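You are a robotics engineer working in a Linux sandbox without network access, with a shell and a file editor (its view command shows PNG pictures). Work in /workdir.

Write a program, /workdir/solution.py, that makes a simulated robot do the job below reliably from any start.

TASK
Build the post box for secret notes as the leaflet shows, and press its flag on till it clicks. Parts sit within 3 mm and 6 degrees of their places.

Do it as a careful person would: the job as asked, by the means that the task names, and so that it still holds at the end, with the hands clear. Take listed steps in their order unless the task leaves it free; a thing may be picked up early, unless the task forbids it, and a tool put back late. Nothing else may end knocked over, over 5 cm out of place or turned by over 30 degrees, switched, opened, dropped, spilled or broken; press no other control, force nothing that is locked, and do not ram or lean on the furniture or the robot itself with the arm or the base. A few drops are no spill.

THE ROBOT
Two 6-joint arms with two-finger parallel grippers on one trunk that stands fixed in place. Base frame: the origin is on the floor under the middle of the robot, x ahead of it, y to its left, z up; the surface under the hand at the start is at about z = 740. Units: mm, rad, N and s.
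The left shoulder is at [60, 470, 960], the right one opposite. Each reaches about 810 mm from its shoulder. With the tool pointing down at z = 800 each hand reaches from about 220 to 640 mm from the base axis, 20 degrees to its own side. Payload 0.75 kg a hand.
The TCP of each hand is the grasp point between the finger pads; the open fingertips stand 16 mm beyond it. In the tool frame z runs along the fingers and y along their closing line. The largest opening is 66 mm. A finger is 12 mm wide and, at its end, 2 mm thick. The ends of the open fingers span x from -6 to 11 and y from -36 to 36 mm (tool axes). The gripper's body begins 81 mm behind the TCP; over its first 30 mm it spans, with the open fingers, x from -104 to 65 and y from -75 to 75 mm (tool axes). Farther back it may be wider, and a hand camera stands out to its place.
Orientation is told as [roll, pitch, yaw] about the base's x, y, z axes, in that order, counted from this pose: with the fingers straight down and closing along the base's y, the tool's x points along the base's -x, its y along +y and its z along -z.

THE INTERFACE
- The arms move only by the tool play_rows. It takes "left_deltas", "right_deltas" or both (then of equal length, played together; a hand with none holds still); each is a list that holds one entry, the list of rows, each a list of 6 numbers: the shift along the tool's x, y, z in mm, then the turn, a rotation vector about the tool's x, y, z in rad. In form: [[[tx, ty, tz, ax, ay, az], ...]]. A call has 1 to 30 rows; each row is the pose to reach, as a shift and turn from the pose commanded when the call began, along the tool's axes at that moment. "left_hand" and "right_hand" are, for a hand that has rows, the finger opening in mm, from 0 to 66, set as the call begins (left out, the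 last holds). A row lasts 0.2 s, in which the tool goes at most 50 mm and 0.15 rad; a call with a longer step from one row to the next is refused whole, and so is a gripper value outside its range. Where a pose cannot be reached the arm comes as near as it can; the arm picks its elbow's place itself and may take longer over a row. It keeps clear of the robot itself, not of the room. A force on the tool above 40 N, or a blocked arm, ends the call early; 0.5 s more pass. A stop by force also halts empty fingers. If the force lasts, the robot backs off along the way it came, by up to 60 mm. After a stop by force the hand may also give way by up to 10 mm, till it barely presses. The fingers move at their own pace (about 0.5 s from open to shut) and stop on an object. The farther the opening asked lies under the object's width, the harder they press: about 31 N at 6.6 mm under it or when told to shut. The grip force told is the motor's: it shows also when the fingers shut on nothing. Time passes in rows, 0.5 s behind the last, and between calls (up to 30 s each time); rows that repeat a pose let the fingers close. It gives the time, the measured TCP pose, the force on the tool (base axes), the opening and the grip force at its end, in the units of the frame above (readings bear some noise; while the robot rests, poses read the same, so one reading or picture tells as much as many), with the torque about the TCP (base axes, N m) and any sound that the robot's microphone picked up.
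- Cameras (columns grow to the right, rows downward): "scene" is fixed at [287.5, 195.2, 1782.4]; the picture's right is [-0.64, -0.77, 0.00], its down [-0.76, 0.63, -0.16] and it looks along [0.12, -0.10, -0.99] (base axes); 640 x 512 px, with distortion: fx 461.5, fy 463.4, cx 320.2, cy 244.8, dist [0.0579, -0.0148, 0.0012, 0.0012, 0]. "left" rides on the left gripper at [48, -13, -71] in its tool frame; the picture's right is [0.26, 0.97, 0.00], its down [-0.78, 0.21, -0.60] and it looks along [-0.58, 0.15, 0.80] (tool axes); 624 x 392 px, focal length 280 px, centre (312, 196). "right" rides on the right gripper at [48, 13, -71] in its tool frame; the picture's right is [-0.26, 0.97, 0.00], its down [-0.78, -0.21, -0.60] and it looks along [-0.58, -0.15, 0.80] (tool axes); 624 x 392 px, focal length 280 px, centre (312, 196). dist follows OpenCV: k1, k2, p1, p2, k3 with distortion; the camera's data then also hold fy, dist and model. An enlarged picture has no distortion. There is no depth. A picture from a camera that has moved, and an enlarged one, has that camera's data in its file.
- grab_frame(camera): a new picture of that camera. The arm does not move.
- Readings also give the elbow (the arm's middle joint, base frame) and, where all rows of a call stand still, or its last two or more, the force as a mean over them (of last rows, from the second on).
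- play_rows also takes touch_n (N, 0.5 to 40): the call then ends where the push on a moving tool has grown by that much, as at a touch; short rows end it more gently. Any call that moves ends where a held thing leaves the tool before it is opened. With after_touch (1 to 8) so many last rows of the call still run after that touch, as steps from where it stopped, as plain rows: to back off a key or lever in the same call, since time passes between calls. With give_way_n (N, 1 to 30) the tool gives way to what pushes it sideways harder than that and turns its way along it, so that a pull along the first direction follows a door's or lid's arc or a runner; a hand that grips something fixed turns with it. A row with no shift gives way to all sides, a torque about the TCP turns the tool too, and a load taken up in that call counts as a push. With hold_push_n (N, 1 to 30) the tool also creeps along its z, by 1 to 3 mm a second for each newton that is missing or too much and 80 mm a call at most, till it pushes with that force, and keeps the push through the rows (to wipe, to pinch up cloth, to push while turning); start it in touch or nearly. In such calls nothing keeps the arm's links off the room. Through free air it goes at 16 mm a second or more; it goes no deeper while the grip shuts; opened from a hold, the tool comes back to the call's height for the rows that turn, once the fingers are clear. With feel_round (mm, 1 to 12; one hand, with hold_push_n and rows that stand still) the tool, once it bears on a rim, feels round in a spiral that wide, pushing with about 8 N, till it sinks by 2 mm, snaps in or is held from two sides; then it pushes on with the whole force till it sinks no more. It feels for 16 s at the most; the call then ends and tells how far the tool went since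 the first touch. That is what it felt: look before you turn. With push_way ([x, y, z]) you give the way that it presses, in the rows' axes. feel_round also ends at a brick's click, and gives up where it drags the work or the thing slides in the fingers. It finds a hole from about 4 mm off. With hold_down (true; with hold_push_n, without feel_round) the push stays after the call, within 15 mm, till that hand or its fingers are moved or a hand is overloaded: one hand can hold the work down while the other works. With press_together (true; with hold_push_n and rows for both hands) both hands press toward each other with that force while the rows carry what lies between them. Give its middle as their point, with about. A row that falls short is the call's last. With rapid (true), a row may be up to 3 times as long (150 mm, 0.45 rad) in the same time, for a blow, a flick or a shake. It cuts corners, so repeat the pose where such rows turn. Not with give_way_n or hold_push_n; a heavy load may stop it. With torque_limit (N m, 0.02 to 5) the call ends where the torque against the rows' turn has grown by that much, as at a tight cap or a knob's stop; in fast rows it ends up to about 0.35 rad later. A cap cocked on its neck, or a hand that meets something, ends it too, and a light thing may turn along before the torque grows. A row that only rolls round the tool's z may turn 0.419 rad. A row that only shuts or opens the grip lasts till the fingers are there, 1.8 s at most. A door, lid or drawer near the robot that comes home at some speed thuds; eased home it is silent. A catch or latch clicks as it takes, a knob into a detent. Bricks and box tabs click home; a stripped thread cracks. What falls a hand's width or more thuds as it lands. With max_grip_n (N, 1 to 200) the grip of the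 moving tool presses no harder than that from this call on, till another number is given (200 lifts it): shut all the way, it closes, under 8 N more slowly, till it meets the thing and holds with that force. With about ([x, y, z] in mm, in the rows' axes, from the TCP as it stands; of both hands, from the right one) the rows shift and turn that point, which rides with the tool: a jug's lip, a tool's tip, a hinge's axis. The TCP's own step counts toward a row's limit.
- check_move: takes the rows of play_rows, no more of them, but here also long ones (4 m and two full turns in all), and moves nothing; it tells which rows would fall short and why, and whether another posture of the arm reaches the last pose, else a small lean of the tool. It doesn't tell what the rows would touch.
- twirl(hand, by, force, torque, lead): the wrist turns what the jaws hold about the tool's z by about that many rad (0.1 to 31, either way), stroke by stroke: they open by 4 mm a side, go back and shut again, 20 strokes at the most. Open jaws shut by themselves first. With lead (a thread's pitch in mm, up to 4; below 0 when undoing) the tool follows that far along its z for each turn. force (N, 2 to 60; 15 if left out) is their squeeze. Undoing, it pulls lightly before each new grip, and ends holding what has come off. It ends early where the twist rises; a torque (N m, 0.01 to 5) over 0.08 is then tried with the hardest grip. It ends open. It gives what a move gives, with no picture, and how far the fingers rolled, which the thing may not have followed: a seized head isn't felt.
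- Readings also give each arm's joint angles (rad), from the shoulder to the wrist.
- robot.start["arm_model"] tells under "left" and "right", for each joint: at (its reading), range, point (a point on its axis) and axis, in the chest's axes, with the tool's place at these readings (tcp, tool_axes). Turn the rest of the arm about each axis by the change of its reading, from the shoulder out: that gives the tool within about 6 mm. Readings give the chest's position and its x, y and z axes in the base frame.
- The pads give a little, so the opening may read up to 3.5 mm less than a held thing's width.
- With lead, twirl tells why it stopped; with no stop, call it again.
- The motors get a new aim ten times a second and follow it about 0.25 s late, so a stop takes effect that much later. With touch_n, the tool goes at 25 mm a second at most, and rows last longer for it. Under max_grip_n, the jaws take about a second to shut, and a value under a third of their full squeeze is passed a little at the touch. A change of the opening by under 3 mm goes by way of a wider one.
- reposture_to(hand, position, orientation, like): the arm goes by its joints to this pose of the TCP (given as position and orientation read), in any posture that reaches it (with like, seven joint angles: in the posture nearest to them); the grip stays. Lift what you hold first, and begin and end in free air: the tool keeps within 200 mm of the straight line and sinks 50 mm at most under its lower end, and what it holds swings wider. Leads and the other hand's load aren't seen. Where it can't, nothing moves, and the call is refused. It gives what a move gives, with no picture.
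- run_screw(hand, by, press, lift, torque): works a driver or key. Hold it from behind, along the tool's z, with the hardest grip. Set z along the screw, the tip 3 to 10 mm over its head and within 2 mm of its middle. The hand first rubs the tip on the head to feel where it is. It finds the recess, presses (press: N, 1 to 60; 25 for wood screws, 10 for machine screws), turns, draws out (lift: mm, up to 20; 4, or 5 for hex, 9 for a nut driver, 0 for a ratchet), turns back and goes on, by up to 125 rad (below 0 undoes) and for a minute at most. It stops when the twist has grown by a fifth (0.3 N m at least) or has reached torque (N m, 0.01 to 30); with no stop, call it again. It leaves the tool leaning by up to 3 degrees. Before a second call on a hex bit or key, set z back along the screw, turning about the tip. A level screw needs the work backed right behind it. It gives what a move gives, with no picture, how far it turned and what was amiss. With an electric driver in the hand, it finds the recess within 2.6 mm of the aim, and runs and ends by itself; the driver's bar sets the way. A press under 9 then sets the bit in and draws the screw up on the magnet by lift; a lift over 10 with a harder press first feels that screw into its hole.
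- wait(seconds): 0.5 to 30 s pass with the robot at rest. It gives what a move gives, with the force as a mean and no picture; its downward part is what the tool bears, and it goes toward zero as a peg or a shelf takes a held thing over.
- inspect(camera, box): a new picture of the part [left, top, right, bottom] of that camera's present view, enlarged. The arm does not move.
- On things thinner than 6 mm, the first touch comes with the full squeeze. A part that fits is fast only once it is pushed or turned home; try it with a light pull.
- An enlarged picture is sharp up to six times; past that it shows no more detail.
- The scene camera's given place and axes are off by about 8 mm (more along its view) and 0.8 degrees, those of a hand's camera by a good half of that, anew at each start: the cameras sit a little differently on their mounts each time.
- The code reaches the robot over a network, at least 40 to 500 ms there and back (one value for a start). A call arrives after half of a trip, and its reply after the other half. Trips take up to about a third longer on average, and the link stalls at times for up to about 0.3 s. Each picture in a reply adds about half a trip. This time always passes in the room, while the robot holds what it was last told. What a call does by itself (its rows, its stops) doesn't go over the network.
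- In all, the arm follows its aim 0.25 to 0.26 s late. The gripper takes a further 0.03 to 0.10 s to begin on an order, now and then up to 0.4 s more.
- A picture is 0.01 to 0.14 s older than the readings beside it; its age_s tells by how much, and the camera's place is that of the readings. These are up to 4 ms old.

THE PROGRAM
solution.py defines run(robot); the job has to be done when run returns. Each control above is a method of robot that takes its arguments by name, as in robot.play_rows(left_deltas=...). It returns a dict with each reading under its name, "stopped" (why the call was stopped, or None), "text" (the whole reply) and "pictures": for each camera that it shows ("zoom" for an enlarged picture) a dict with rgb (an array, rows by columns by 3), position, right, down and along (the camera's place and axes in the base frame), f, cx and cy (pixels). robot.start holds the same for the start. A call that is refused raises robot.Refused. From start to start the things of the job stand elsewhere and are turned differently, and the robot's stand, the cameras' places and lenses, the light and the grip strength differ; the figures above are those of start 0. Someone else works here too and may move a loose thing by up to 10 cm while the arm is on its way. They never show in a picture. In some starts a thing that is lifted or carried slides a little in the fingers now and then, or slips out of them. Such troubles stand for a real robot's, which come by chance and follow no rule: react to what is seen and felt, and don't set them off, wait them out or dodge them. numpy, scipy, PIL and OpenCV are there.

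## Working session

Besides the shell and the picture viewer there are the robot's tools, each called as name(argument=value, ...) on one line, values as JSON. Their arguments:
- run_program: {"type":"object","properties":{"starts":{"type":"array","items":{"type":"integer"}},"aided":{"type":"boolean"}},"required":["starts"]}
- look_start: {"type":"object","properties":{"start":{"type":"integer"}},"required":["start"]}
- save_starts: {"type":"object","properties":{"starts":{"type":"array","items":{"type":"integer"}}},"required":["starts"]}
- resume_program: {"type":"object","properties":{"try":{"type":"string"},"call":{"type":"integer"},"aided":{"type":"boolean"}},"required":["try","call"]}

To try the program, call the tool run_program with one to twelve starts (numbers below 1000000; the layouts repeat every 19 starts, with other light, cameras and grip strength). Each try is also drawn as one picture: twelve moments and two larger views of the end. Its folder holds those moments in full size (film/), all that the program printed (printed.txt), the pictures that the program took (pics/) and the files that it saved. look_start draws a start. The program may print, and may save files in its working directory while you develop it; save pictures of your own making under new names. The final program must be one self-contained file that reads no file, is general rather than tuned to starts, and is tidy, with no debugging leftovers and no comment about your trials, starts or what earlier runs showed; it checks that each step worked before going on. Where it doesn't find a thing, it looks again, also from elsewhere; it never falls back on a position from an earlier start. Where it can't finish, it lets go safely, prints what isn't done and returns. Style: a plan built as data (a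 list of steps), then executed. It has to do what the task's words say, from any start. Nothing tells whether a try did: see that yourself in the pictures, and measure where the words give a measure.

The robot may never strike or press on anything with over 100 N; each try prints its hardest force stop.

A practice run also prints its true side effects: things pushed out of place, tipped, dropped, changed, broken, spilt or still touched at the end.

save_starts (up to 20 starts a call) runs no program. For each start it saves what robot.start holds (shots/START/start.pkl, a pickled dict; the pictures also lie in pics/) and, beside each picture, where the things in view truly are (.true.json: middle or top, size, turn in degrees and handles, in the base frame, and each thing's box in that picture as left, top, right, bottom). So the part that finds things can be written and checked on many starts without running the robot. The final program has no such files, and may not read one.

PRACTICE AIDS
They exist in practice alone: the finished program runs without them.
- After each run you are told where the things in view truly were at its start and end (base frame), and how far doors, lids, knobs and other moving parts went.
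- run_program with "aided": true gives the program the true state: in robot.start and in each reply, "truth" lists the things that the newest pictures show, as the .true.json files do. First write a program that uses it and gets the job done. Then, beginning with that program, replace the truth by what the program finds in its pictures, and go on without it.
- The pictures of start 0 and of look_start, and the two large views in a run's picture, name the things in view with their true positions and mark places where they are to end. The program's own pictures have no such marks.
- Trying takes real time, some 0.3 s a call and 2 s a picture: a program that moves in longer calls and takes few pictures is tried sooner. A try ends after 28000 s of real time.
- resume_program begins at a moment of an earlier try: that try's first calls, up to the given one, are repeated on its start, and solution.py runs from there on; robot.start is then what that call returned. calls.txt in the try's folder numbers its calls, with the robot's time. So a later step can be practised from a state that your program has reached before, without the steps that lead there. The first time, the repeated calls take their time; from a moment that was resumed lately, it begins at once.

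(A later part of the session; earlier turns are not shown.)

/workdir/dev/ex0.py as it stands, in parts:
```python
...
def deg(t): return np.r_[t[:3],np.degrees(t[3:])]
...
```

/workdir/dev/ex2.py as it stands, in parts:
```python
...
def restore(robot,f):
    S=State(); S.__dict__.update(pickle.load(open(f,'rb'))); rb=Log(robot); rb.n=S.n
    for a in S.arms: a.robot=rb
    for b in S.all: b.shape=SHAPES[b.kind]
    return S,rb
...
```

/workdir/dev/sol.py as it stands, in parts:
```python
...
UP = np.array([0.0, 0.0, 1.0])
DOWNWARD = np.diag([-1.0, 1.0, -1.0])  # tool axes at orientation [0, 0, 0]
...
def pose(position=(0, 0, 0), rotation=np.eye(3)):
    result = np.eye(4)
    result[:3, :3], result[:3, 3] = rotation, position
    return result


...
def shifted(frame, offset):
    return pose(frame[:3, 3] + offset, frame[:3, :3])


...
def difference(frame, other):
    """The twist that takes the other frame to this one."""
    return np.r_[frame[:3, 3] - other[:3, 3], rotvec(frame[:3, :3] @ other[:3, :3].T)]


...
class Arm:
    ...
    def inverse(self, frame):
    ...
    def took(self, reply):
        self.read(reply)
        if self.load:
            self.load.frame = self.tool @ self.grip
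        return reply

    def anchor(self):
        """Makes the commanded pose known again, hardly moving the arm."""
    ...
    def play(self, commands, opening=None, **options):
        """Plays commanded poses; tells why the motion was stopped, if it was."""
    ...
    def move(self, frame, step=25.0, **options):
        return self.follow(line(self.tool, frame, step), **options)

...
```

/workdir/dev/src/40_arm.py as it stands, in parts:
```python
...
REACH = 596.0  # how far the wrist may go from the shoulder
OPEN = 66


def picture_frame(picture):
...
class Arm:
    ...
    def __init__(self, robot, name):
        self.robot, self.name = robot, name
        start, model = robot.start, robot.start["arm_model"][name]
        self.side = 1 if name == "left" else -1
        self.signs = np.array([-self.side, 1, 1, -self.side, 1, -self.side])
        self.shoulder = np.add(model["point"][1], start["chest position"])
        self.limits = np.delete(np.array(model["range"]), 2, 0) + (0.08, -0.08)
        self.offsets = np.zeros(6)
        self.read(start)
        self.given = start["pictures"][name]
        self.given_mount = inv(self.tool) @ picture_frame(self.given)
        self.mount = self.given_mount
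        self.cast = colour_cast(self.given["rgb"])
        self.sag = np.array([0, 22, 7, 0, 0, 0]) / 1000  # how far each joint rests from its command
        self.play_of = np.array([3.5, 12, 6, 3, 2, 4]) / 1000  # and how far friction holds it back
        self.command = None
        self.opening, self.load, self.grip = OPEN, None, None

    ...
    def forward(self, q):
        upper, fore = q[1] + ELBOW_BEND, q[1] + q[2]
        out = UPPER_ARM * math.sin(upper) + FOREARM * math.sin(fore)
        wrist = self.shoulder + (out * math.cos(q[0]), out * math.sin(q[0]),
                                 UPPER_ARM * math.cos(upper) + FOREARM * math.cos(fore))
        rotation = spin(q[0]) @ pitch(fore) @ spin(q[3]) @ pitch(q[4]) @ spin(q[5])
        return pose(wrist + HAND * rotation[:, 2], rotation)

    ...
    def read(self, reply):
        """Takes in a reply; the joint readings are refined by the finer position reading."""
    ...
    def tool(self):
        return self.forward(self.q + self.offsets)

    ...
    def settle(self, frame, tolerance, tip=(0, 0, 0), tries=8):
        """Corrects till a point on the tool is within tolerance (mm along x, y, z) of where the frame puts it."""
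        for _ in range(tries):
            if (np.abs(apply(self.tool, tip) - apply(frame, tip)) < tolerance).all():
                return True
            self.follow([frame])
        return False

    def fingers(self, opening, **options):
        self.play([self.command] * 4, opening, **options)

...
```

```bash
cd /workdir; cat dev/build.py dev/dbg.py dev/ex0.py dev/ex2.py dev/ex3.py dev/ex5.py
```

```text
import glob,sys
src=''.join(open(f).read() for f in sorted(glob.glob('/workdir/dev/src/[0-9]*.py')))
open('/workdir/dev/sol.py','w').write(src)
extra=''.join('\n'+open(f).read() for f in sys.argv[1:] if f!='-')
if sys.argv[1:]!=['-']: open('/workdir/solution.py','w').write(src.rstrip('\n')+'\n'+extra)
import json,pickle,os,sys
np.set_printoptions(precision=2,suppress=True,linewidth=220)
def cam_of(p): return Body('camera',pose(p['position'],Rotation.from_matrix(np.array([p['right'],p['down'],p['along']]).T).as_matrix()))
def loadpic(f):
    p=json.load(open(f[:-4]+'.json')); p['rgb']=cv2.imread(f)[:,:,::-1]; return p
def overlay(view,matches,label=''):
    im=np.ascontiguousarray(view.rgb[:,:,::-1].astype(np.uint8))
    for m in matches:
        if m.view is not view: continue
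        c=Contour(view,m.body,[x.body for x in matches])
        for p in c.pixels:
            if view.inside(p): cv2.circle(im,tuple(int(x) for x in np.round(p*8)),6,(255,0,255),-1,cv2.LINE_AA,3)
        if len(m.points):
            for p,o in zip(view.project(apply(m.body.frame,m.points)),m.offsets):
                if abs(o)<.7+.15*m.scale: cv2.circle(im,tuple(int(x) for x in np.round(p*8)),7,(255,255,0),-1,cv2.LINE_AA,3)
    cv2.putText(im,label,(4,im.shape[0]-6),0,.45,(0,255,255),1)
    return im
def hcat(ims):
    h=max(i.shape[0] for i in ims); return np.hstack([np.pad(i,((0,h-i.shape[0]),(0,0),(0,0))) for i in ims])
def vcat(ims):
    w=max(i.shape[1] for i in ims); return np.vstack([np.pad(i,((0,0),(0,w-i.shape[1]),(0,0))) for i in ims])
def tile(ims,n): return vcat([hcat(ims[i:i+n]) for i in range(0,len(ims),n)])
# shared experiment helpers
import time
def truths(r,name): return [t for t in r.get('truth',[]) if name in t['name']]
def tframe(t): return upright(*t['centre'][:2],np.radians(t['yaw']),t['foot_top_z'][0])
class Log:
    def __init__(s,robot):
        s.rb=robot; s.start=robot.start; s.Refused=robot.Refused; s.last=robot.start; s.n=0; s.verbose=False; s.truth={}
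    def __getattr__(s,k):
        def f(**kw):
            t=time.time(); r=getattr(s.rb,k)(**kw); s.last=r; s.n+=1
            if r.get('stopped') or s.verbose: print('   call',s.n,k,'%.1fs'%(time.time()-t),r.get('stopped'),r['text'].split('\n')[0][:300])
            return r
        return f
NIM=[0]
def save(fit,label=''):
    views=list(dict.fromkeys(m.view for m in fit.matches)); NIM[0]+=1
    cv2.imwrite('v%03d.jpg'%NIM[0],hcat([overlay(v,fit.matches,'%d %s %.2f'%(NIM[0],label,fit.support(camera=v.camera))) for v in views]),[1,92])
def deg(t): return np.r_[t[:3],np.degrees(t[3:])]
def show(a,tag,goal=None):
    print('%4d %6.1f'%(a.robot.n,a.robot.last['clock']),a.name[0],tag,a.tool[:3,3],'' if goal is None else deg(difference(a.tool,goal)),'F',a.force,'w',a.width)
def park(a):
    a.follow(a.route(pose((300,470*a.side,1000),DOWNWARD),880))
def calib(rb,arms,base,others):
    S=[]
    for a in arms:
        d=base.position-a.shoulder; radial=np.arctan2(d[1],d[0]); n=0
        C=[a.viewpoint(base.middle,dist,radial+az,el) for dist in (220,260,300,350) for az in np.linspace(-1.5,1.5,11) for el in (.55,.7,.85,1.,1.15)]
        C=[g for g in C if a.reaches(g,5) and a.lowest(g)>855]; Q=np.array([a.inverse(g) for g in C])*(1,1,1,1,1,.5); print(len(C))
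        ch=[int(norm(Q-Q.mean(0),axis=1).argmin())]
        while len(ch)<7: ch.append(int(norm(Q[:,None]-Q[ch],axis=2).min(1).argmax()))
        for g in [C[i] for i in ch[:1]+sorted(ch[1:],key=lambda i:Q[i,5])]:
            a.follow(a.route(g,860)); show(a,'view',g)
            v=a.picture(base.corners,45 if n<2 else 15); pr=Prior(v.camera,20,.08)
            aim_camera(v,[base],others,55,(-.08,-.04,0,.04,.08),(-.06,0,.06))
            F=Fit([v],[base],[pr],others,(10,7,5,4,3,2,2)); save(F,'cal'); print(' support',F.support(),deg(difference(v.camera.frame,a.camera)))
            if F.support()>.5:
                S.append(Sighting(a,base,F,v)); n+=1; print(' misfit',calibrate(arms,S))
        park(a)
    for a in arms: print(a.name,'offsets',np.degrees(a.offsets),'mount',deg(difference(a.mount,a.given_mount)))
    print('base',base.position,np.degrees(yaw_of(base.frame)))
    return S
class State: pass
def ckpt(S,name):
    rb=S.arms[0].robot
    for a in S.arms: a.robot=None
    S.n=rb.n; pickle.dump(S.__dict__,open('ck_%s.pkl'%name,'wb')); print('CHECKPOINT',name,'call',rb.n)
    for a in S.arms: a.robot=rb
def _cls(name): return globals()[name]
import copyreg,types
sys.modules.setdefault('solmod',types.ModuleType('solmod'))
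for _n,_c in list(globals().items()):
    if isinstance(_c,type) and _c.__module__==__name__: _c.__module__='solmod'; setattr(sys.modules['solmod'],_n,_c)
def restore(robot,f):
    S=State(); S.__dict__.update(pickle.load(open(f,'rb'))); rb=Log(robot); rb.n=S.n
    for a in S.arms: a.robot=rb
    for b in S.all: b.shape=SHAPES[b.kind]
    return S,rb
def setup(robot):
    S=State(); rb=Log(robot); S.arms=[Arm(rb,'left'),Arm(rb,'right')]; r=robot.start
    S.base=Body('base',tframe(truths(r,'box base')[0])); S.posts=[Body('post',tframe(t)) for t in truths(r,'grooved')]
    red=truths(r,'slotted')[0]['centre']; S.rack=Body('rack',upright(red[0]+57,red[1],0))
    S.walls=[Body({RED:'red',BLUE:'blue',YELLOW:'yellow'}[c]+' wall',upright(red[0]+57+x,red[1],0,746)) for x,c in RACK_SLOTS]
    S.roof=Body('roof',tframe(truths(r,'roof')[0])); S.flag=Body('flag',tframe(truths(r,'flag')[0])@pose((0,-8.5,0)))
    S.all=[S.base,S.rack,S.roof,S.flag,*S.posts,*S.walls]
    for a in S.arms: a.anchor(); park(a)
    calib(rb,S.arms,S.base,S.all)
    return S,rb
def grasp_frame(h,psi,tau): return pose((0,0,h),spin(psi)@pitch(tau)@DOWNWARD)
def back(frame,d): return frame@pose((0,0,-d))
def tr(rb,name,near):
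    T=truths(rb.last,name)
    if not T: return None
    t=min(T,key=lambda t:norm(np.array(t['centre'])-near)); return t['centre'],t['yaw'],t['tilt']
def pick(S,a,part,G,opening,lift=30):
    ready=back(part.frame@G,80); a.follow(a.route(ready,860),opening=66); show(a,'ready',ready)
    v=a.picture(part.corners,20); f0=part.frame
    part.frame=place_body(v,part,S.all,[part.frame],18,True)[0]
    pr=Prior(part,(10,10,.5),(.003,.003,.1) if 'wall' not in part.kind else (.003,.03,.03))
    F=Fit([v],[part],[pr],S.all,(8,6,4,3,2)); save(F,'pick'); print(' pick',F.support(),deg(difference(part.frame,f0)))
    g=part.frame@G
    a.move(back(g,45),opening=opening); a.move(g,10); a.settle(g,(.8,.8,1.2)); show(a,'at grasp',g)
    a.fingers(0); show(a,'closed',g)
    grip=inv(a.tool)@part.frame; ideal=inv(G); t=difference(grip,ideal); print(' grip',deg(t))
    a.grip=nudged(pose(),np.r_[0,0,0,0,t[4],0])@ideal; c=apply(grip,G[:3,3]); a.grip=shifted(a.grip,c*(1,0,1)); a.load=part; a.opening=round(a.width)
    a.move(shifted(a.tool,UP*lift),10); show(a,'lifted')
def watch(S,o,a,target,keys,wanted=None,frames=()):
    best=None; obst=[b for b in S.all]+[a.body(f) for f in frames or [a.tool]]
    d=target-o.shoulder; radial=np.arctan2(d[1],d[0])
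    for az,el,dist in grid(radial+np.linspace(-1.5,1.5,13),(.45,.6,.75,.9),(240,280,330)):
        g=o.viewpoint(target,dist,az,el)
        if not o.reaches(g,5): continue
        eye=(g@o.mount)[:3,3]; hid=np.zeros(len(keys),bool)
        for b in obst:
            if b is not a.load: hid|=b.shape.hides(apply(inv(b.frame),keys),apply(inv(b.frame),eye),-.5)
        sc=-hid.mean()*3-dist/300-abs(el-.7)-(0 if wanted is None else abs(abs(wrap(az-wanted,np.pi))-.4))-.1*abs(az-radial)
        if (best is None or sc>best[0]) and clearance(g,66,obst)>30: best=sc,g,az,el,dist,hid.mean()
    print(' watch',best[2:]); o.follow(o.route(best[1],860),opening=66); show(o,'watch',best[1])
def measure(S,a,o,pts,first=False,label='m'):
    part=a.load; seated=[b for b in S.all if b.seat is not None]
    va=a.picture(pts,8); vo=o.picture(pts,10 if not first else 18); oth=S.all
    if first:
        f=va.camera.frame; aim_camera(va,[S.base,*seated],oth,7); T=f@inv(va.camera.frame); va.camera.frame=f
        d=apply(T,pts.mean(0))-pts.mean(0); ray=unit(pts.mean(0)-va.camera.position); d-=ray*d[2]/ray[2]
        for b in [S.base,*seated]: b.frame=shifted(b.frame,d)
        aim_camera(vo,[S.base,*seated],oth,12,(0,),(-.02,0,.02)); o.fix=inv(o.camera)@vo.camera.frame
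    else: vo.camera.frame=o.camera@o.fix
    hand=Body('tool',a.tool); grip=Prior(part,(1.5,1.5,1.5),(.02,.02,.01),frame=part.frame)
    pri=[Prior(S.base,(3,3,2),(.005,.005,.03)),grip,Prior(vo.camera,4,.008)]+[Prior(b,.25,.008,S.base,b.seat) for b in seated]
    F=Fit([va,vo],[S.base,part,*seated],pri,oth,(10,7,5,4,3,2) if first else (7,5,3,2)); save(F,label)
    o.fix=inv(o.camera)@vo.camera.frame; old=a.grip; a.grip=inv(a.tool)@part.frame
    print(' measure',[round(F.support(b,v.camera),2) for b in (S.base,part) for v in (va,vo)],'grip change',deg(difference(a.grip,old)),'base',S.base.position,np.degrees(yaw_of(S.base.frame)).round(2))
    return F
def post_seat(k): return pose(spin(k*QUARTER)@[-42,-42,SOCKET_FLOOR],spin(k*QUARTER))
def choose(S,a,parts,seats,h,psis,opening,maxtilt=.55):
    best=None
    for p in parts:
      for seat in seats:
        for psi in psis:
          for tau in np.arange(-.7,.71,.175):
            G=grasp_frame(h,psi,tau); T=S.base.frame@seat; cost=abs(tau+.1)
            if abs(tau)>maxtilt or (best and cost>=best[0]): continue
            if not all(a.reaches(f,3) for f in (p.frame@G,back(p.frame@G,80),T@G,shifted(T@G,UP*(85 if 'wall' in p.kind else 25)))): continue
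            oth=[b for b in S.all if b is not p]
            if clearance(p.frame@G,opening,oth)>(3 if p.kind!='flag' else 1) and clearance(T@G,opening,oth)>(3 if p.kind!='flag' else 0): best=cost,p,seat,G,psi,tau
    print(' chosen',best[1].position,best[2][:3,3],best[4:]); return best[1:4]
def run(robot):
    sys.stdout=open('log.txt','w',buffering=1)
    S,rb=setup(robot); ckpt(S,'cal')
    a,o=S.arms
    p,seat,G=choose(S,a,S.posts,[post_seat(k) for k in range(4)],62,np.arange(4)*QUARTER,34)
    pick(S,a,p,G,34); S.seat=seat
    hover=lambda dz,dx=0,dy=0: S.base.frame@seat@pose((dx,dy,14+dz))@inv(a.grip)
    a.follow(a.route(hover(8),850)); a.settle(hover(8),2); show(a,'hover',hover(8))
    keys=apply(S.base.frame@seat,grid((-14,14),(-14,14),(15,)))
    watch(S,o,a,keys.mean(0)+UP*25,keys)
    pts=lambda: np.vstack([apply(S.base.frame@seat,grid((-22,22),(-22,22),(14,))),apply(p.frame,grid((-10,10),(-10,10),(0,60)))])
    measure(S,a,o,pts(),True)
    for i in range(3):
        a.settle(hover(2),(.4,.4,1),a.grip[:3,3]); show(a,'hover',hover(2)); print('pred',deg(difference(inv(S.base.frame@seat)@p.frame,pose())))
        measure(S,a,o,pts()); print('meas',deg(difference(inv(S.base.frame@seat)@p.frame,pose())),tr(rb,'grooved',p.middle),tr(rb,'box base',p.middle))
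    ckpt(S,'hover')
def run(robot):
    sys.stdout=open('log.txt','w',buffering=1)
    S,rb=restore(robot,'/workdir/runs/013_start6/ck_hover.pkl'); a,o=S.arms; p=a.load
    for x in S.arms: x.sag=np.array([0,24,6,2,1,0])/1000; x.play_of=np.array([3.5, 12, 6, 3, 2, 4]) / 1000
    a.move(shifted(a.tool,UP*30)); a.anchor(); C=a.command; q0=a.q.copy()
    def series(tag,f,n=14):
        Q=[];P=[];F=[]
        for k in range(n):
            f(k); Q.append((a.q-q0)*1000); P.append(p.position.copy()); F.append(a.force)
        Q,P,F=map(np.array,(Q,P,F)); print(tag,'step rms q',np.diff(Q,axis=0)[2:].std(0),'tip',np.diff(P,axis=0)[2:].std(0),'F',np.diff(F,axis=0)[2:].std(0)); print('   elbow',Q[:,2].round(0),'\n   wrist',Q[:,4].round(0),'\n   Fx',F[:,0].round(0))
    series('0.001mm 1 row',lambda k:a.play([shifted(C,(0,0,.001*(k%2)))]))
    series('0.05mm 1 row',lambda k:a.play([shifted(C,(0,0,.05*(k%2)))]))
    series('0.3mm 1 row',lambda k:a.play([shifted(C,(0,0,.3*(k%2)))]))
    series('1mm out and back',lambda k:a.play([shifted(C,(0,0,1)),C]))
    series('0.05mm 12 rows',lambda k:a.play([shifted(C,(0,0,.05*(i%2))) for i in range(1,13)]))
    series('1mm 12 rows',lambda k:a.play([shifted(C,(0,0,1*(i%2))) for i in range(1,13)]))
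    def rep(k):
        c=shifted(C,(0,0,.3*(k%2))); a.took(rb.reposture_to(hand='left',position=c[:3,3].tolist(),orientation=Rotation.from_matrix(c[:3,:3]@DOWNWARD).as_euler('xyz').tolist())); a.command=c
    series('reposture',rep)
    series('touch',lambda k:a.play([shifted(C,(0,0,1)),C],touch_n=30))
    series('rapid',lambda k:a.play([shifted(C,(0,0,1)),C],rapid=True))
```

```bash
cd /workdir; cat > dev/ex6.py <<'EOF'
def run(robot):
    sys.stdout=open('log.txt','w',buffering=1)
    S,rb=restore(robot,'/workdir/runs/013_start6/ck_hover.pkl'); a,o=S.arms; p=a.load
    for x in S.arms: x.sag=np.array([0,24,6,2,1,0])/1000; x.play_of=np.array([3.5, 12, 6, 3, 2, 4]) / 1000
    a.move(shifted(a.tool,UP*40)); a.anchor()
    def series(tag,step,rows,calls):
        print(tag,step,rows)
        for k in range(calls):
            C=a.command
            a.play([shifted(C,np.array(step)*(i+1)) for i in range(rows)])
            print('  ',((a.q-a.inverse(a.command))*1000).round(1),deg(difference(a.tool,a.command+0)).round(2),a.force)
    series('up',(0,0,.3),10,6)
    series('down',(0,0,-.3),10,10)
    series('up',(0,0,.1),20,10)
    series('x',(.2,0,0),10,6)
    series('-x',(-.2,0,0),10,6)
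    series('down',(0,0,-.6),5,8)
EOF
python dev/build.py dev/dbg.py dev/ex0.py dev/ex2.py dev/ex6.py
```

```text
(no output)
```

resume_program(try="runs/013_start6", call=88, aided=true)

```text
start 6: the program ran to its end; ended at 298 s after 48 calls; force stops 0; side effects: wj post is still touched; picture: runs/019_start6/film.png
truly, at the start (base frame, mm): post box base middle [423.0, 9.0, 750.0], turned 179.0 degrees; grooved post middle [280.0, 26.0, 785.0], turned -100.0 degrees; grooved post middle [384.0, 227.0, 785.0], turned -19.0 degrees; grooved post middle [504.0, 114.0, 785.0], turned -60.0 degrees; grooved post middle [349.0, 117.0, 785.0], turned 174.0 degrees; slotted wall middle [328.0, -205.0, 783.0], turned -90.0 degrees; plywood wall middle [404.0, -205.0, 783.0], turned -90.0 degrees; plywood wall middle [366.0, -205.0, 783.0], turned -90.0 degrees; plywood wall middle [442.0, -205.0, 783.0], turned -90.0 degrees; post box roof middle [488.0, 228.0, 765.0], turned 158.0 degrees; flag middle [297.0, -68.0, 769.0], turned 143.0 degrees; stick-on wax seal middle [412.0, 405.0, 787.0], turned -90.0 degrees
truly, at the end (base frame, mm): post box base middle [420.0, 13.0, 750.0], turned 178.0 degrees; grooved post middle [465.0, 52.0, 828.0], turned 178.0 degrees; grooved post middle [384.0, 227.0, 785.0], turned -19.0 degrees; grooved post middle [504.0, 114.0, 785.0], turned -60.0 degrees; grooved post middle [349.0, 117.0, 785.0], turned 174.0 degrees; slotted wall middle [328.0, -205.0, 783.0], turned -90.0 degrees; plywood wall middle [404.0, -205.0, 783.0], turned -90.0 degrees; plywood wall middle [366.0, -205.0, 783.0], turned -90.0 degrees; plywood wall middle [442.0, -205.0, 783.0], turned -90.0 degrees; post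 box roof middle [488.0, 228.0, 765.0], turned 158.0 degrees; flag middle [297.0, -68.0, 769.0], turned 143.0 degrees; leaflet middle [745.0, -26.0, 873.0], turned -85.0 degrees; stick-on wax seal middle [412.0, 405.0, 787.0], turned -90.0 degrees; seal holder middle [443.0, 405.0, 762.0], turned -90.0 degrees
```

```bash
cd /workdir; cat runs/019*/log.txt
```

```text
up (0, 0, 0.3) 10
   [  0.3  27.5  19.1   1.9 -10.9   1.6] [ -3.16   4.4  -20.41   2.25   0.88   0.42] [ 3.1 -1.8 -1.2]
   [ 0.3 28.1 16.9  1.5 -0.1  2.8] [ -4.36   5.34 -20.3    2.59   1.27   0.28] [-1.6  1.9 -2.2]
   [ 0.  30.  18.8  1.1 -3.1  4. ] [ -4.45   5.15 -21.91   2.6    1.3    0.23] [-2.4  1.6 -1.3]
   [ 0.1 31.5 20.7  0.8 -4.3  5.3] [ -4.65   5.36 -23.38   2.69   1.39   0.18] [-1.9  1.6 -1.6]
   [ 0.  32.7 19.2  0.4 -4.1  6.5] [ -4.47   4.99 -23.59   2.66   1.38   0.11] [-0.8  1.4 -1.8]
   [-0.  33.6 22.7  0.2 -5.1  5.8] [ -4.96   5.39 -25.18   2.79   1.54   0.17] [-2.2  1.4 -1.8]
down (0, 0, -0.3) 10
   [-0.2 30.9 14.9  0.4 -3.4  4.5] [ -3.76   4.17 -21.2    2.45   1.18   0.21] [ 2.4 -2.  -1.3]
   [-0.1 28.1  8.6  0.7  3.3  3.3] [ -3.45   3.95 -17.71   2.36   1.08   0.23] [-0.8  1.8 -1.1]
   [ 0.  25.6  9.6  1.1 -2.7  2. ] [ -2.56   3.33 -16.5    2.09   0.77   0.34] [ 4.4 -4.4  0.1]
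   [ 0.4 23.6  7.9  1.6 -2.4  0.8] [ -2.     3.24 -14.79   1.97   0.63   0.42] [ 3.4 -2.7  0.9]
   [ 0.1 20.6  4.7  1.8 -0.4 -0.4] [ -1.66   2.7  -12.11   1.81   0.46   0.45] [ 2.7 -3.3 -0.1]
   [ 0.3 18.3  8.6  2.2 -1.  -1.7] [ -2.08   3.31 -12.01   1.87   0.5    0.52] [ 1.  -2.1  0.8]
   [ 0.4 16.2  7.1  2.6 -0.4 -2.9] [ -1.69   3.1  -10.3    1.76   0.37   0.57] [ 1.2 -2.4  0.9]
   [ 0.  13.8  7.   2.9 -1.6 -4.1] [-1.49  2.69 -8.89  1.63  0.22  0.62] [ 0.9 -1.6  1.5]
   [ 0.2 11.4  7.3  3.4 -0.7 -3.3] [-1.39  2.87 -7.59  1.59  0.15  0.57] [-0.4  0.8  1.1]
   [ 0.3 12.5  5.3  3.8  0.3 -3.5] [-1.17  2.84 -7.61  1.61  0.14  0.57] [-1.   0.8  0.7]
up (0, 0, 0.1) 20
   [ 0.2 15.2  8.8  3.5  0.1 -2.7] [ -2.07   3.55 -10.3    1.84   0.39   0.52] [-2.6  1.7  1.2]
   [ 0.2 17.5 12.6  3.3 -2.7 -1.9] [ -2.55   3.95 -12.79   1.97   0.52   0.5 ] [ 0.  -0.1  0.5]
   [ 0.2 19.3 15.8  3.  -5.1 -1.1] [ -2.96   4.26 -14.79   2.06   0.64   0.48] [-1.3  1.3 -0.9]
   [ 0.1 20.9 15.7  2.7 -3.8 -0.3] [ -3.27   4.39 -15.69   2.16   0.75   0.43] [ 2.8 -2.9 -0.1]
   [ 0.  22.4 15.2  2.4 -3.8  0.5] [ -3.3    4.33 -16.38   2.19   0.8    0.39] [ 2.4 -2.6 -1. ]
   [ 0.2 23.4 17.7  2.2 -4.9  1.3] [ -3.56   4.7  -17.71   2.27   0.89   0.37] [ 1.3 -0.3 -0.6]
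   [-0.4 24.6 15.6  1.7 -3.8  2.1] [ -3.68   4.24 -17.81   2.27   0.91   0.29] [ 2.4 -2.9  0.1]
   [-0.1 24.9 17.3  1.7 -2.6  3. ] [ -4.02   4.79 -18.51   2.39   1.04   0.26] [-0.9 -0.2 -0.7]
   [-0.1 25.5 20.6  1.5 -3.1  3.8] [ -4.56   5.24 -19.88   2.51   1.17   0.22] [-0.3  0.6 -1.6]
   [ 0.  25.7 21.3  1.2 -3.1  4.6] [ -4.64   5.33 -20.21   2.54   1.21   0.19] [-0.7  0.4 -2.3]
x (0.2, 0, 0) 10
   [-2.4 18.5 24.3  1.3 -5.   3.1] [ -5.36   4.14 -17.     2.31   0.97   0.16] [-3.1  3.  -1.1]
   [-4.6 11.5 21.3  1.5 -3.5  1.6] [ -5.5    2.47 -12.08   1.98   0.64   0.11] [-1.5  2.8  0.6]
   [-6.6  5.5 29.1  1.7 -7.3  0.2] [ -6.7    2.06 -10.99   1.91   0.56   0.11] [-6.4  4.8  0.3]
   [-4.4  6.6 24.7  1.6 -5.  -1.2] [ -5.38   2.55 -10.29   1.87   0.54   0.31] [-5.4  4.3 -0.4]
   [-5.5  6.  23.8  1.4 -2.9 -2.5] [-5.99  2.08 -9.71  1.88  0.59  0.32] [-6.4  5.9 -0.8]
   [-5.2  7.  23.8  2.  -4.1 -3.8] [ -5.63   2.18 -10.29   1.9    0.57   0.42] [-5.7  5.1 -1.3]
-x (-0.2, 0, 0) 10
   [-2.4 18.7  1.3  2.1  3.2 -2.5] [ -2.43   1.45 -10.1    1.75   0.41   0.45] [ 0.8 -1.3  0.8]
   [ 0.8 26.6 -0.4  1.6  1.4 -1.2] [ -1.11   2.66 -14.1    1.91   0.6    0.56] [ 3.6 -3.1 -0.3]
   [ 2.6 32.9  6.2  2.  -1.9  0.2] [ -1.39   4.52 -19.8    2.3    0.96   0.59] [ 5.2 -4.6 -0.3]
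   [ 4.5 36.6  9.2  1.8 -2.7  1.6] [ -1.37   5.91 -22.88   2.53   1.21   0.62] [ 7.3 -6.6  0.3]
   [ 4.7 40.3  3.8  1.4 -0.9  3.1] [ -0.86   5.53 -23.28   2.51   1.21   0.53] [ 6.4 -6.3 -0.6]
   [ 5.8 39.3  3.2  1.5 -0.   4.6] [ -0.36   5.91 -22.51   2.49   1.16   0.49] [ 6.2 -5.3 -0.9]
down (0, 0, -0.6) 5
   [ 4.2 36.6 -0.   2.   5.5  3.4] [ -1.05   5.39 -20.     2.48   1.13   0.42] [ 4.1 -2.4 -1.2]
   [ 3.9 33.7  2.4  2.2  0.9  2.1] [ -0.77   4.99 -19.01   2.3    0.92   0.5 ] [ 5.5 -5.5  0. ]
   [ 3.8 30.6 11.8  2.6 -2.   0.9] [ -1.95   6.07 -20.09   2.45   1.06   0.56] [ 6.  -4.8 -0.5]
   [ 3.6 27.9  6.2  2.9  3.7 -0.3] [ -1.65   5.68 -16.89   2.35   0.96   0.57] [ 1.4 -1.8 -1.1]
   [ 3.3 24.3  5.5  3.1 -0.6 -1.5] [ -0.76   4.66 -14.51   2.02   0.6    0.64] [ 4.1 -4.2 -0.5]
   [ 3.3 22.3  8.8  3.5 -1.9 -2.7] [ -1.06   5.05 -14.4    2.04   0.6    0.71] [ 4.5 -2.7  0.2]
   [ 3.1 19.   6.9  3.8 -0.2 -3.9] [ -0.79   4.67 -11.89   1.91   0.46   0.74] [ 3.9 -1.6  0.4]
   [ 3.1 15.8  9.   4.6  0.1 -3.1] [ -0.94   4.98 -10.72   1.91   0.39   0.68] [ 3.  -1.4 -0.2]
```

```bash
cd /workdir; cat > dev/ex6.py <<'EOF'
def run(robot):
    sys.stdout=open('log.txt','w',buffering=1)
    S,rb=restore(robot,'/workdir/runs/013_start6/ck_hover.pkl'); a,o=S.arms; p=a.load
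    for x in S.arms: x.sag=np.array([0,24,6,2,1,0])/1000; x.play_of=np.array([3.5, 12, 6, 3, 2, 4]) / 1000
    a.move(shifted(a.tool,UP*40)); a.anchor()
    def rep(c):
        a.took(rb.reposture_to(hand='left',position=c[:3,3].tolist(),orientation=Rotation.from_matrix(c[:3,:3]@DOWNWARD).as_euler('xyz').tolist(),like=np.insert(a.inverse(c) * a.signs, 2, 0).tolist())); a.command=c
    def pr(): print('  %.1f'%rb.last['clock'],((a.q-a.inverse(a.command))*1000).round(1),deg(difference(a.tool,a.command+0)).round(2),a.force,rb.last['left_joint angles'][2])
    def series(tag,step,calls):
        print(tag,step)
        for k in range(calls):
            rep(shifted(a.command,np.array(step))); pr()
    series('up',(0,0,2),8)
    series('down',(0,0,-2),12)
    print('wait')
    for k in range(6): a.took(rb.wait(seconds=3)); pr()
    series('up',(0,0,8),4)
    print('wait')
    for k in range(6): a.took(rb.wait(seconds=3)); pr()
    series('x',(2,0,0),6)
    series('-x',(-2,0,0),6)
EOF
python dev/build.py dev/dbg.py dev/ex0.py dev/ex2.py dev/ex6.py
```

```text
(no output)
```

resume_program(try="runs/013_start6", call=88, aided=true)

```text
start 6: the program ran to its end; ended at 239 s after 50 calls; force stops 0; side effects: wj post is still touched; picture: runs/020_start6/film.png
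truly, at the start (base frame, mm): post box base middle [423.0, 9.0, 750.0], turned 179.0 degrees; grooved post middle [280.0, 26.0, 785.0], turned -100.0 degrees; grooved post middle [384.0, 227.0, 785.0], turned -19.0 degrees; grooved post middle [504.0, 114.0, 785.0], turned -60.0 degrees; grooved post middle [349.0, 117.0, 785.0], turned 174.0 degrees; slotted wall middle [328.0, -205.0, 783.0], turned -90.0 degrees; plywood wall middle [404.0, -205.0, 783.0], turned -90.0 degrees; plywood wall middle [366.0, -205.0, 783.0], turned -90.0 degrees; plywood wall middle [442.0, -205.0, 783.0], turned -90.0 degrees; post box roof middle [488.0, 228.0, 765.0], turned 158.0 degrees; flag middle [297.0, -68.0, 769.0], turned 143.0 degrees; stick-on wax seal middle [412.0, 405.0, 787.0], turned -90.0 degrees
truly, at the end (base frame, mm): post box base middle [420.0, 13.0, 750.0], turned 178.0 degrees; grooved post middle [466.0, 53.0, 856.0], turned 178.0 degrees; grooved post middle [384.0, 227.0, 785.0], turned -19.0 degrees; grooved post middle [504.0, 114.0, 785.0], turned -60.0 degrees; grooved post middle [349.0, 117.0, 785.0], turned 174.0 degrees; slotted wall middle [328.0, -205.0, 783.0], turned -90.0 degrees; plywood wall middle [404.0, -205.0, 783.0], turned -90.0 degrees; plywood wall middle [366.0, -205.0, 783.0], turned -90.0 degrees; plywood wall middle [442.0, -205.0, 783.0], turned -90.0 degrees; post box roof middle [488.0, 228.0, 765.0], turned 158.0 degrees; flag middle [297.0, -68.0, 769.0], turned 143.0 degrees; leaflet middle [745.0, -26.0, 873.0], turned -85.0 degrees; stick-on wax seal middle [412.0, 405.0, 787.0], turned -90.0 degrees; seal holder middle [443.0, 405.0, 762.0], turned -90.0 degrees
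```

```bash
cd /workdir; cat runs/020*/log.txt
```

```text
up (0, 0, 2)
  165.1 [  0.1  26.1  17.8   2.  -11.4   1.1] [ -2.83   3.96 -19.23   2.13   0.75   0.43] [ 4.  -3.7 -0.8] 0.0
  165.9 [ 0.5 27.8 21.1  1.8 -6.3  2. ] [ -4.14   5.4  -21.32   2.52   1.17   0.37] [-2.2  1.3 -1.4] 0.0
  166.8 [-0.1 29.4 22.3  1.4 -4.3  2.8] [ -5.02   5.61 -22.62   2.68   1.37   0.28] [-2.5  1.2 -1.1] 0.0
  167.7 [ 0.1 30.6 24.5  1.3 -3.3  3.6] [ -5.54   6.24 -24.09   2.86   1.55   0.24] [-1.6  1.5 -2.5] 0.0
  168.5 [-0.  31.6 24.9  1.  -6.2  4.4] [ -5.26   5.86 -24.69   2.79   1.49   0.22] [ 0.3 -0.1 -1.1] 0.0
  169.3 [ 0.2 33.1 16.7  0.8 -0.   5.3] [ -4.64   5.35 -23.09   2.75   1.47   0.15] [-1.9  1.1 -1.5] 0.0
  170.2 [ 0.2 34.  20.7  0.6 -3.6  6.1] [ -4.84   5.55 -24.8    2.8    1.52   0.14] [-0.8  0.9 -2.3] 0.0
  171.1 [ 0.3 35.2 24.   0.4 -4.2  7. ] [ -5.34   6.06 -26.5    2.95   1.68   0.1 ] [-0.9  0.7 -2.4] 0.0
down (0, 0, -2)
  171.9 [ 0.3 33.  20.1  0.6  0.3  6.1] [ -5.21   5.93 -24.13   2.89   1.62   0.11] [-0.5  0.6 -0.9] 0.0
  172.8 [ 0.5 31.3 15.7  1.   1.8  5.3] [ -4.45   5.46 -21.79   2.72   1.42   0.15] [-0.1 -0.1 -1.9] 0.0
  173.6 [ 0.2 29.7 11.5  1.1  0.3  2.4] [ -3.56   4.35 -19.49   2.44   1.14   0.3 ] [ 4.1 -2.4 -1.6] 0.0
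  174.4 [ 0.2 27.8  7.   1.3 -0.5  1.6] [ -2.48   3.45 -17.     2.16   0.85   0.35] [ 3.8 -4.8  0.7] 0.0
  175.3 [ 0.2 26.6  4.5  1.5  0.3  0.8] [ -2.07   3.12 -15.5    2.05   0.72   0.39] [ 4.6 -4.2  0.3] 0.0
  176.1 [ 0.2 25.3  1.2  1.8  4.  -0. ] [ -1.96   3.01 -13.8    2.02   0.69   0.4 ] [ 2.2 -2.6  0.5] 0.0
  177.0 [ 0.4 23.6  3.9  2.1  0.9 -0.9] [ -1.77   3.11 -13.59   1.95   0.6    0.47] [ 3.3 -3.   0.4] 0.0
  177.8 [ 0.4 22.   7.2  2.3 -0.7 -1.7] [ -2.07   3.39 -13.7    1.97   0.6    0.52] [ 3.8 -3.4  0.8] 0.0
  178.7 [ 0.4 20.7  3.4  2.6  2.2 -2.5] [ -1.68   3.1  -11.79   1.89   0.51   0.54] [ 0.7 -1.1  0.8] 0.0
  179.5 [ 0.2 18.3  3.8  2.7  0.7 -3.3] [ -1.47   2.78 -10.5    1.76   0.37   0.58] [ 2.8 -2.2  1.2] 0.0
  180.4 [ 0.1 16.4  1.8  2.9  1.4 -4.1] [-1.09  2.39 -8.8   1.64  0.24  0.61] [ 1.2 -1.3  1.3] 0.0
  181.2 [ 0.5 14.7  2.4  3.3  2.4 -4.9] [-1.06  2.75 -8.01  1.65  0.23  0.66] [ 2.1 -2.   0.6] 0.0
wait
  184.8 [ 0.1 15.   5.7  3.2 -0.4 -2.9] [-1.49  2.78 -9.19  1.68  0.25  0.54] [ 1.2 -1.3  0.4] 0.0
  188.5 [ 0.1 16.   5.8  3.2  0.2 -2.9] [-1.66  2.96 -9.82  1.74  0.32  0.54] [-0.9 -0.2  0.9] 0.0
  192.1 [-0.  16.2  6.7  3.1  0.  -2.9] [ -1.87   3.06 -10.21   1.78   0.36   0.53] [ 0.  -0.4  0.6] 0.0
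  195.7 [ 0.1 17.   6.9  3.2 -0.2 -2.9] [ -1.87   3.17 -10.7    1.81   0.38   0.54] [-0.2  0.8  0.3] 0.0
  199.3 [ 0.1 17.3  7.2  3.2 -0.1 -2.9] [ -1.97   3.27 -10.99   1.84   0.41   0.54] [-0.8  0.7  0.8] 0.0
  203.0 [-0.  17.9  7.6  3.2  0.1 -2.9] [ -2.16   3.36 -11.48   1.89   0.46   0.53] [-0.1  0.7  0.5] 0.0
up (0, 0, 8)
  203.8 [-0.2 24.6 18.   2.1 -1.3  0.3] [ -4.46   5.12 -18.58   2.47   1.12   0.37] [-2.6  2.6 -1.1] 0.0
  204.7 [-0.4 30.8 19.3  1.1 -1.6  3.6] [ -5.05   5.36 -22.58   2.72   1.42   0.21] [-1.   2.5 -0.9] 0.0
  205.6 [-0.6 35.5 22.4  0.8 -3.9  7. ] [ -5.44   5.54 -26.2    2.92   1.62   0.05] [-1.6  0.6 -1.5] 0.0
  206.4 [-0.6 39.7 20.9 -0.  -3.1  4.4] [ -5.37   5.29 -28.2    3.03   1.83   0.22] [ 0.4  0.4 -2.8] 0.0
wait
  210.0 [-0.2 38.3 17.9  0.2 -2.4  4.4] [ -4.66   4.97 -26.49   2.89   1.67   0.24] [ 0.2 -0.4 -2.5] 0.0
  213.7 [-0.4 37.2 15.9  0.1 -2.9  4.4] [ -4.28   4.39 -25.17   2.75   1.52   0.23] [ 0.   0.5 -2.4] 0.0
  217.3 [-0.3 35.1 15.5  0.1 -2.7  4.4] [ -4.07   4.28 -23.89   2.66   1.43   0.23] [ 0.8 -0.9 -1. ] 0.0
  220.9 [-0.9 34.3 14.1  1.8 -2.8  4.4] [ -3.77   3.99 -23.     2.64   1.26   0.19] [ 1.6  0.5 -1.3] 0.0
  224.6 [-0.4 32.7 13.6  1.4 -1.4  4.4] [ -3.61   4.16 -21.91   2.59   1.24   0.22] [ 1.3 -1.3 -1.4] 0.0
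  228.2 [-0.5 31.6 13.   1.4 -2.5  3.4] [ -3.35   3.8  -21.08   2.48   1.14   0.27] [ 1.1 -1.  -0.2] 0.0
x (2, 0, 0)
  229.0 [-2.5 22.9 21.9  1.6 -2.7  1.9] [ -5.16   3.91 -18.9    2.49   1.15   0.25] [-2.5  2.4 -1.3] 0.0
  229.9 [-5.2 15.5 22.8  1.6 -3.3  0.5] [ -5.89   2.44 -14.88   2.21   0.87   0.19] [-4.6  4.4 -1.1] 0.0
  230.8 [-6.5  7.5 25.7  2.1 -4.3  0.1] [ -6.23   1.85 -11.18   1.99   0.6    0.15] [-5.6  5.6 -0.7] 0.0
  231.6 [-6.2  8.  23.7  2.1 -2.7 -1.3] [ -6.03   1.85 -10.88   2.     0.63   0.24] [-5.8  5.2 -0.7] 0.0
  232.5 [-6.4  8.3 23.9  2.3 -5.3 -2.6] [ -5.73   1.45 -11.08   1.92   0.55   0.33] [-6.3  4.7 -1. ] 0.0
  233.3 [-5.1  7.4 25.8  2.6 -4.3 -3.8] [ -5.54   2.34 -11.18   2.01   0.64   0.48] [-6.7  6.9 -0.8] 0.0
-x (-2, 0, 0)
  234.2 [-2.2 17.2  7.   2.6 -0.7 -2.6] [ -2.33   1.71 -11.     1.8    0.4    0.54] [ 3.2 -2.5  2.3] 0.0
  235.1 [-0.1 25.9  4.6  2.4 -0.2 -1.3] [ -1.63   2.71 -15.3    2.05   0.67   0.57] [ 4.1 -4.1  0.4] 0.0
  235.9 [ 2.1 34.8  4.3  2.2  0.7  0.1] [ -1.34   4.14 -20.38   2.42   1.06   0.6 ] [ 5.7 -4.6 -0.2] 0.0
  236.8 [ 4.7 42.7  0.2  2.3  2.5  1.5] [ -0.28   5.27 -23.7    2.64   1.28   0.65] [ 7.5 -6.4 -0.7] 0.0
  237.6 [ 6.1 39.7  3.7  1.8  0.7  2.9] [  0.1    5.92 -22.97   2.57   1.23   0.66] [ 7.  -5.8 -0.3] 0.0
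  238.5 [ 5.6 41.3  1.1  1.7  1.3  3.4] [  0.13   5.4  -23.     2.55   1.2    0.59] [ 6.9 -5.6 -1.1] 0.0
```

```bash
cd /workdir; python - <<'EOF'
import re
s=open('dev/src/40_arm.py').read()
s=s.replace('''    def fingers(self, opening, **options):''','''    def inch(self, goal, tip):
        """One small step of a point on the tool toward where the goal frame puts it. The shoulder
        and the light wrist joints make it; waist and elbow, which move in jerks, stay."""
        tip, q = pose(tip), self.q + self.offsets
        slopes = np.array([difference(self.forward(q + step) @ tip, self.tool @ tip) for step in np.eye(6) * 1e-4]).T
        weight = 1 / np.array([0.1, 0.1, 0.3, 0.02, 0.02, 0.004])
        change = np.zeros(6)
        change[FINE] = np.linalg.lstsq(slopes[:, FINE] * 1e4 * weight[:, None],
                                       difference(goal @ tip, self.tool @ tip) * weight, rcond=None)[0]
        way, lead = np.sign(change), self.inverse(self.command) - self.q + self.sag
        lead = np.where(np.abs(change) > 0.0006, way * np.maximum(way * lead, 0.6 * self.play_of), lead * FINE)
        return self.play([self.forward(self.q - self.sag + lead + change)])

    def fingers(self, opening, **options):''')
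s=s.replace('OPEN = 66\n','OPEN = 66\nFINE = np.array([False, True, False, True, True, True])  # the joints used for small steps\n')
s=s.replace('np.array([0, 22, 7, 0, 0, 0]) / 1000','np.array([0, 22, 11, 0, 0, 0]) / 1000').replace('np.array([3.5, 12, 6, 3, 2, 4])','np.array([5, 14, 9, 2.5, 2, 4])')
open('dev/src/40_arm.py','w').write(s)
EOF
cat > dev/ex6.py <<'EOF'
def run(robot):
    sys.stdout=open('log.txt','w',buffering=1)
    S,rb=restore(robot,'/workdir/runs/013_start6/ck_hover.pkl'); a,o=S.arms; p=a.load
    for x in S.arms: x.sag=np.array([0,24,12,2,-1,0])/1000; x.play_of=np.array([5, 14, 9, 2.5, 2, 4]) / 1000
    a.move(shifted(a.tool,UP*20)); a.anchor(); tip=a.grip[:3,3]; T=a.tool; rng=np.random.default_rng(0)
    def pr(g): print('  ',((a.q-a.inverse(a.command))*1000).round(1),deg(difference(a.tool@pose(tip),g@pose(tip))).round(2),a.force)
    for k in range(4):
        g=shifted(T,rng.normal(0,1.2,3)); print('goal',deg(difference(g@pose(tip),a.tool@pose(tip))))
        for i in range(6): a.inch(g,tip); pr(g)
        print(' down')
        for i in range(6): h=shifted(g,-UP*(i+1)); a.inch(h,tip); pr(h)
        a.settle(T,1.5,tip,3)
EOF
python dev/build.py dev/dbg.py dev/ex0.py dev/ex2.py dev/ex6.py
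```

```text
(no output)
```

resume_program(try="runs/013_start6", call=88, aided=true)

```text
start 6: the program ran to its end; ended at 210 s after 56 calls; force stops 0; side effects: wj post is still touched; picture: runs/021_start6/film.png
truly, at the start (base frame, mm): post box base middle [423.0, 9.0, 750.0], turned 179.0 degrees; grooved post middle [280.0, 26.0, 785.0], turned -100.0 degrees; grooved post middle [384.0, 227.0, 785.0], turned -19.0 degrees; grooved post middle [504.0, 114.0, 785.0], turned -60.0 degrees; grooved post middle [349.0, 117.0, 785.0], turned 174.0 degrees; slotted wall middle [328.0, -205.0, 783.0], turned -90.0 degrees; plywood wall middle [404.0, -205.0, 783.0], turned -90.0 degrees; plywood wall middle [366.0, -205.0, 783.0], turned -90.0 degrees; plywood wall middle [442.0, -205.0, 783.0], turned -90.0 degrees; post box roof middle [488.0, 228.0, 765.0], turned 158.0 degrees; flag middle [297.0, -68.0, 769.0], turned 143.0 degrees; stick-on wax seal middle [412.0, 405.0, 787.0], turned -90.0 degrees
truly, at the end (base frame, mm): post box base middle [420.0, 13.0, 750.0], turned 178.0 degrees; grooved post middle [467.0, 49.0, 825.0], turned 177.0 degrees; grooved post middle [384.0, 227.0, 785.0], turned -19.0 degrees; grooved post middle [504.0, 114.0, 785.0], turned -60.0 degrees; grooved post middle [349.0, 117.0, 785.0], turned 174.0 degrees; slotted wall middle [328.0, -205.0, 783.0], turned -90.0 degrees; plywood wall middle [404.0, -205.0, 783.0], turned -90.0 degrees; plywood wall middle [366.0, -205.0, 783.0], turned -90.0 degrees; plywood wall middle [442.0, -205.0, 783.0], turned -90.0 degrees; post box roof middle [488.0, 228.0, 765.0], turned 158.0 degrees; flag middle [297.0, -68.0, 769.0], turned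 143.0 degrees; leaflet middle [745.0, -26.0, 873.0], turned -85.0 degrees; stick-on wax seal middle [412.0, 405.0, 787.0], turned -90.0 degrees; seal holder middle [443.0, 405.0, 762.0], turned -90.0 degrees
```

```bash
cd /workdir; cat runs/021*/log.txt
```

```text
goal [ 0.15 -0.16  0.77  0.    0.    0.  ]
   [ 0.4 38.6  8.   1.2  1.8 -0.6] [-1.26  1.07 -0.97  0.18  0.28 -0.01] [ 5.3 -4.8 -0.7]
   [-0.  39.8  8.3  4.1  3.3 -1.1] [-0.05  0.93 -0.86  0.15 -0.   -0.03] [ 3.5 -3.8 -1.6]
   [-0.2 34.5 13.7  3.7 -2.7 -1.4] [ 0.39 -0.65  1.55 -0.31 -0.26  0.05] [ 2.1 -2.7 -1.2]
   [ 0.3 15.2 10.3  1.  -2.9 -2. ] [ 0.04  0.29  0.84 -0.15 -0.18  0.05] [ 2.4 -3.3  0.3]
   [ 0.1 13.7 10.6  4.6 -1.2 -4.1] [ 0.38  0.05  0.16 -0.23 -0.27  0.08] [ 1.5 -1.2  0.2]
   [ 0.1 13.6  9.1  5.9 -5.2 -5.7] [ 0.8  -0.27 -0.14 -0.31 -0.36  0.11] [ 0.6 -1.3  0.8]
 down
   [-0.4 12.  11.5  7.2 -6.9 -3.7] [-0.2   0.26 -0.05 -0.18 -0.26 -0.15] [ 2.  -1.8  0.4]
   [ 0.4 10.9  8.6  0.6  4.7  3.8] [-1.44 -0.59  0.62 -0.4   0.07 -0.04] [-2.4  3.1  1.3]
   [ 0.5  9.4  7.3 -4.9 -2.3  5.2] [ 1.1  -2.41  1.48 -0.82 -0.41  0.07] [-0.2 -0.7  1.2]
   [-0.4 13.6  8.6 -5.4 -1.3  6.8] [-1.09  0.5  -2.57 -0.04  0.11 -0.12] [-1.4  1.5  1.9]
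   [-0.2 39.3  8.6  3.   5.9  1. ] [ 0.02  2.48 -1.76  0.41 -0.13  0.17] [-0.8  0.8 -1.4]
   [ 0.4 39.6  7.9  6.5 -0.6 -5.4] [ 1.9  -0.48  0.04 -0.28 -0.52  0.18] [ 4.1 -3.6 -1.4]
goal [ 0.59 -0.72  1.02  0.05 -0.02 -0.04]
   [-0.1 37.5  6.8  4.   0.8 -2.9] [ 0.97 -0.92  1.08 -0.34 -0.28  0.03] [ 4.8 -4.4 -1. ]
   [ 0.5 15.6  9.5  1.9  1.6 -0.9] [-0.24 -0.19  1.78 -0.18  0.05 -0.1 ] [-4.4  4.1 -0.6]
   [ 0.1 19.4  4.2  1.3  7.2  4.3] [ 0.58 -0.35  0.38 -0.04  0.04 -0.15] [-6.2  5.6 -0.1]
   [ 0.3 18.7 11.6  4.8 -1.3  0.1] [0.53 0.79 0.68 0.21 0.13 0.19] [-3.2  2.8 -0.1]
   [-0.1 15.6 12.7  6.7  1.6 -6.1] [0.01 0.44 0.77 0.15 0.23 0.2 ] [-2.4  1.8 -0.2]
   [-0.  14.8 12.   3.2  3.3 -5.2] [-0.65 -0.69  0.78 -0.08  0.36 -0.03] [-4.2  3.7  0. ]
 down
   [-0.  13.3 10.6 -1.3  7.4  5.6] [-0.4  -0.35  1.57  0.05  0.31 -0.19] [-5.3  5.5 -0.6]
   [ 0.1 10.3 13.9 -0.4  6.5  4.9] [ 0.51 -0.13  1.48  0.1   0.15  0.03] [-2.9  3.3  0.3]
   [ 0.3  6.6 12.6  4.6 -0.  -2.8] [ 2.11 -1.32  2.41 -0.17 -0.16  0.1 ] [ 0.  -0.1  1.3]
   [ 0.  10.9 12.4  3.3  2.5 -0.3] [-1.92  1.25 -2.44  0.53  0.82 -0.18] [-4.7  4.2  0.2]
   [ 0.  38.2 12.6  6.   0.5  1.1] [ 1.06  0.85 -1.22  0.45  0.18  0.02] [ 5.2 -3.9 -1.9]
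   [ 0.1 34.4 13.3  2.5 -2.5 -3.4] [-0.46 -0.8   2.16  0.03  0.48  0.12] [ 2.3 -2.7 -1.9]
goal [ 1.75  1.81 -1.87  0.29  0.06 -0.2 ]
   [ 0.2 12.3 16.4 -1.5 -5.   1. ] [ 0.9  -0.07  1.69  0.06 -0.73 -0.26] [ 1.2 -0.6  0.4]
   [ 0.3 11.1 13.4  0.2  2.3  6.3] [-1.36  0.44  0.95  0.19 -0.18 -0.24] [-4.2  3.9 -0.1]
   [ 0.1 12.4 12.2  0.1  7.8  8.3] [-0.58  0.69 -0.15  0.31 -0.28 -0.16] [-5.3  5.9 -1. ]
   [-0.3 14.3 11.4  0.5 -0.3 10.6] [ 2.01 -1.97  0.08 -0.19 -0.82 -0.1 ] [-0.3 -0.2  0.8]
   [ 0.5 15.  14.8 -1.1 -0.7  8.8] [-0.92  0.89 -0.54  0.41 -0.11  0.1 ] [-3.7  3.4  0.3]
   [ 0.2 35.  13.9  1.2  3.2 -4.7] [-0.3   1.04 -0.24  0.44 -0.25  0.08] [-1.6  1.3 -1.2]
 down
   [ 0.  16.9  7.5  5.4  6.5 -2.1] [ 1.3  -0.51  1.68  0.21 -0.54 -0.2 ] [-5.6  4.1  0.3]
   [ 0.2 16.4  9.   5.3  0.9  5.5] [ 0.19 -0.19  1.47  0.39 -0.17 -0.22] [-4.   3.1  0.7]
   [-0.3 12.  14.   4.2 -2.8  9.2] [ 1.07 -1.64  2.76  0.11 -0.39 -0.19] [ 0.3 -0.9  1. ]
   [ 0.8 13.8 12.1  0.6  5.3  4.5] [-1.23  1.91 -0.52  0.96  0.36  0.22] [-5.3  5.   0.2]
   [-0.3 13.5 12.8  7.4  7.2 -8. ] [ 0.59  0.56  0.57  0.72 -0.05  0.22] [-4.6  4.2 -0.6]
   [ 0.3 15.4  9.3  6.   9.3 -7.9] [ 0.44 -0.78  0.57  0.52  0.08  0.01] [-5.5  5.3  0.5]
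goal [-2.46 -0.7   0.71 -0.02  0.17  0.12]
   [-0.1 40.2 14.1  7.7  1.1  3.4] [-0.72  0.96  1.25  0.05  0.47 -0.13] [-0.4  1.1 -2.5]
   [ 0.4 14.  10.3  5.8 -1.5  4.6] [ 1.51 -1.81  2.76 -0.55  0.05 -0.01] [-1.2  0.7  0.7]
   [ 0.2 15.6 11.7  1.3  4.8  5.9] [-1.32  1.64 -0.37  0.31  0.76 -0.17] [-5.5  6.   0. ]
   [ 0.3 16.3 14.   5.1  2.3  5.5] [ 0.73 -0.01 -0.37 -0.06  0.35  0.03] [-3.5  3.2 -0.3]
   [ 0.2 35.9 13.4  5.   2.5 -2.4] [-1.41  1.24 -0.37  0.22  0.84 -0.02] [ 1.2 -1.1 -1. ]
   [-0.4 36.  13.8 -0.1  0.3 -3.1] [-0.6  -1.59  0.23 -0.36  0.63  0.08] [ 2.7 -2.3 -2.4]
 down
   [ 0.5 14.3 13.5  2.6  0.2  1. ] [ 0.04  1.18  1.31  0.22  0.47 -0.28] [-2.7  3.   0.2]
   [ 0.8 10.4 13.3  3.5  0.1  5.9] [ 1.01 -0.43  2.53 -0.18  0.34 -0.15] [-2.1  1.1  0.7]
   [-0.1  6.6 18.1  5.  -3.9  6.2] [ 0.47 -0.1   1.05 -0.1   0.45 -0.02] [-2.9  1.9 -0.5]
   [-0.2  5.4 16.2  6.1 -7.1  6.2] [ 0.43 -0.25  0.06 -0.09  0.44 -0.01] [ 1.  -1.9  0.8]
   [ 0.2  5.9 14.4  6.4 -2.5  1.3] [-0.99  1.   -0.47  0.2   0.82  0.24] [-1.4  1.1  0.6]
   [ 0.   7.8 14.3  6.9  1.7 -7.1] [-1.14  1.05 -1.27  0.26  0.88  0.25] [-2.9  2.5  0.3]
```

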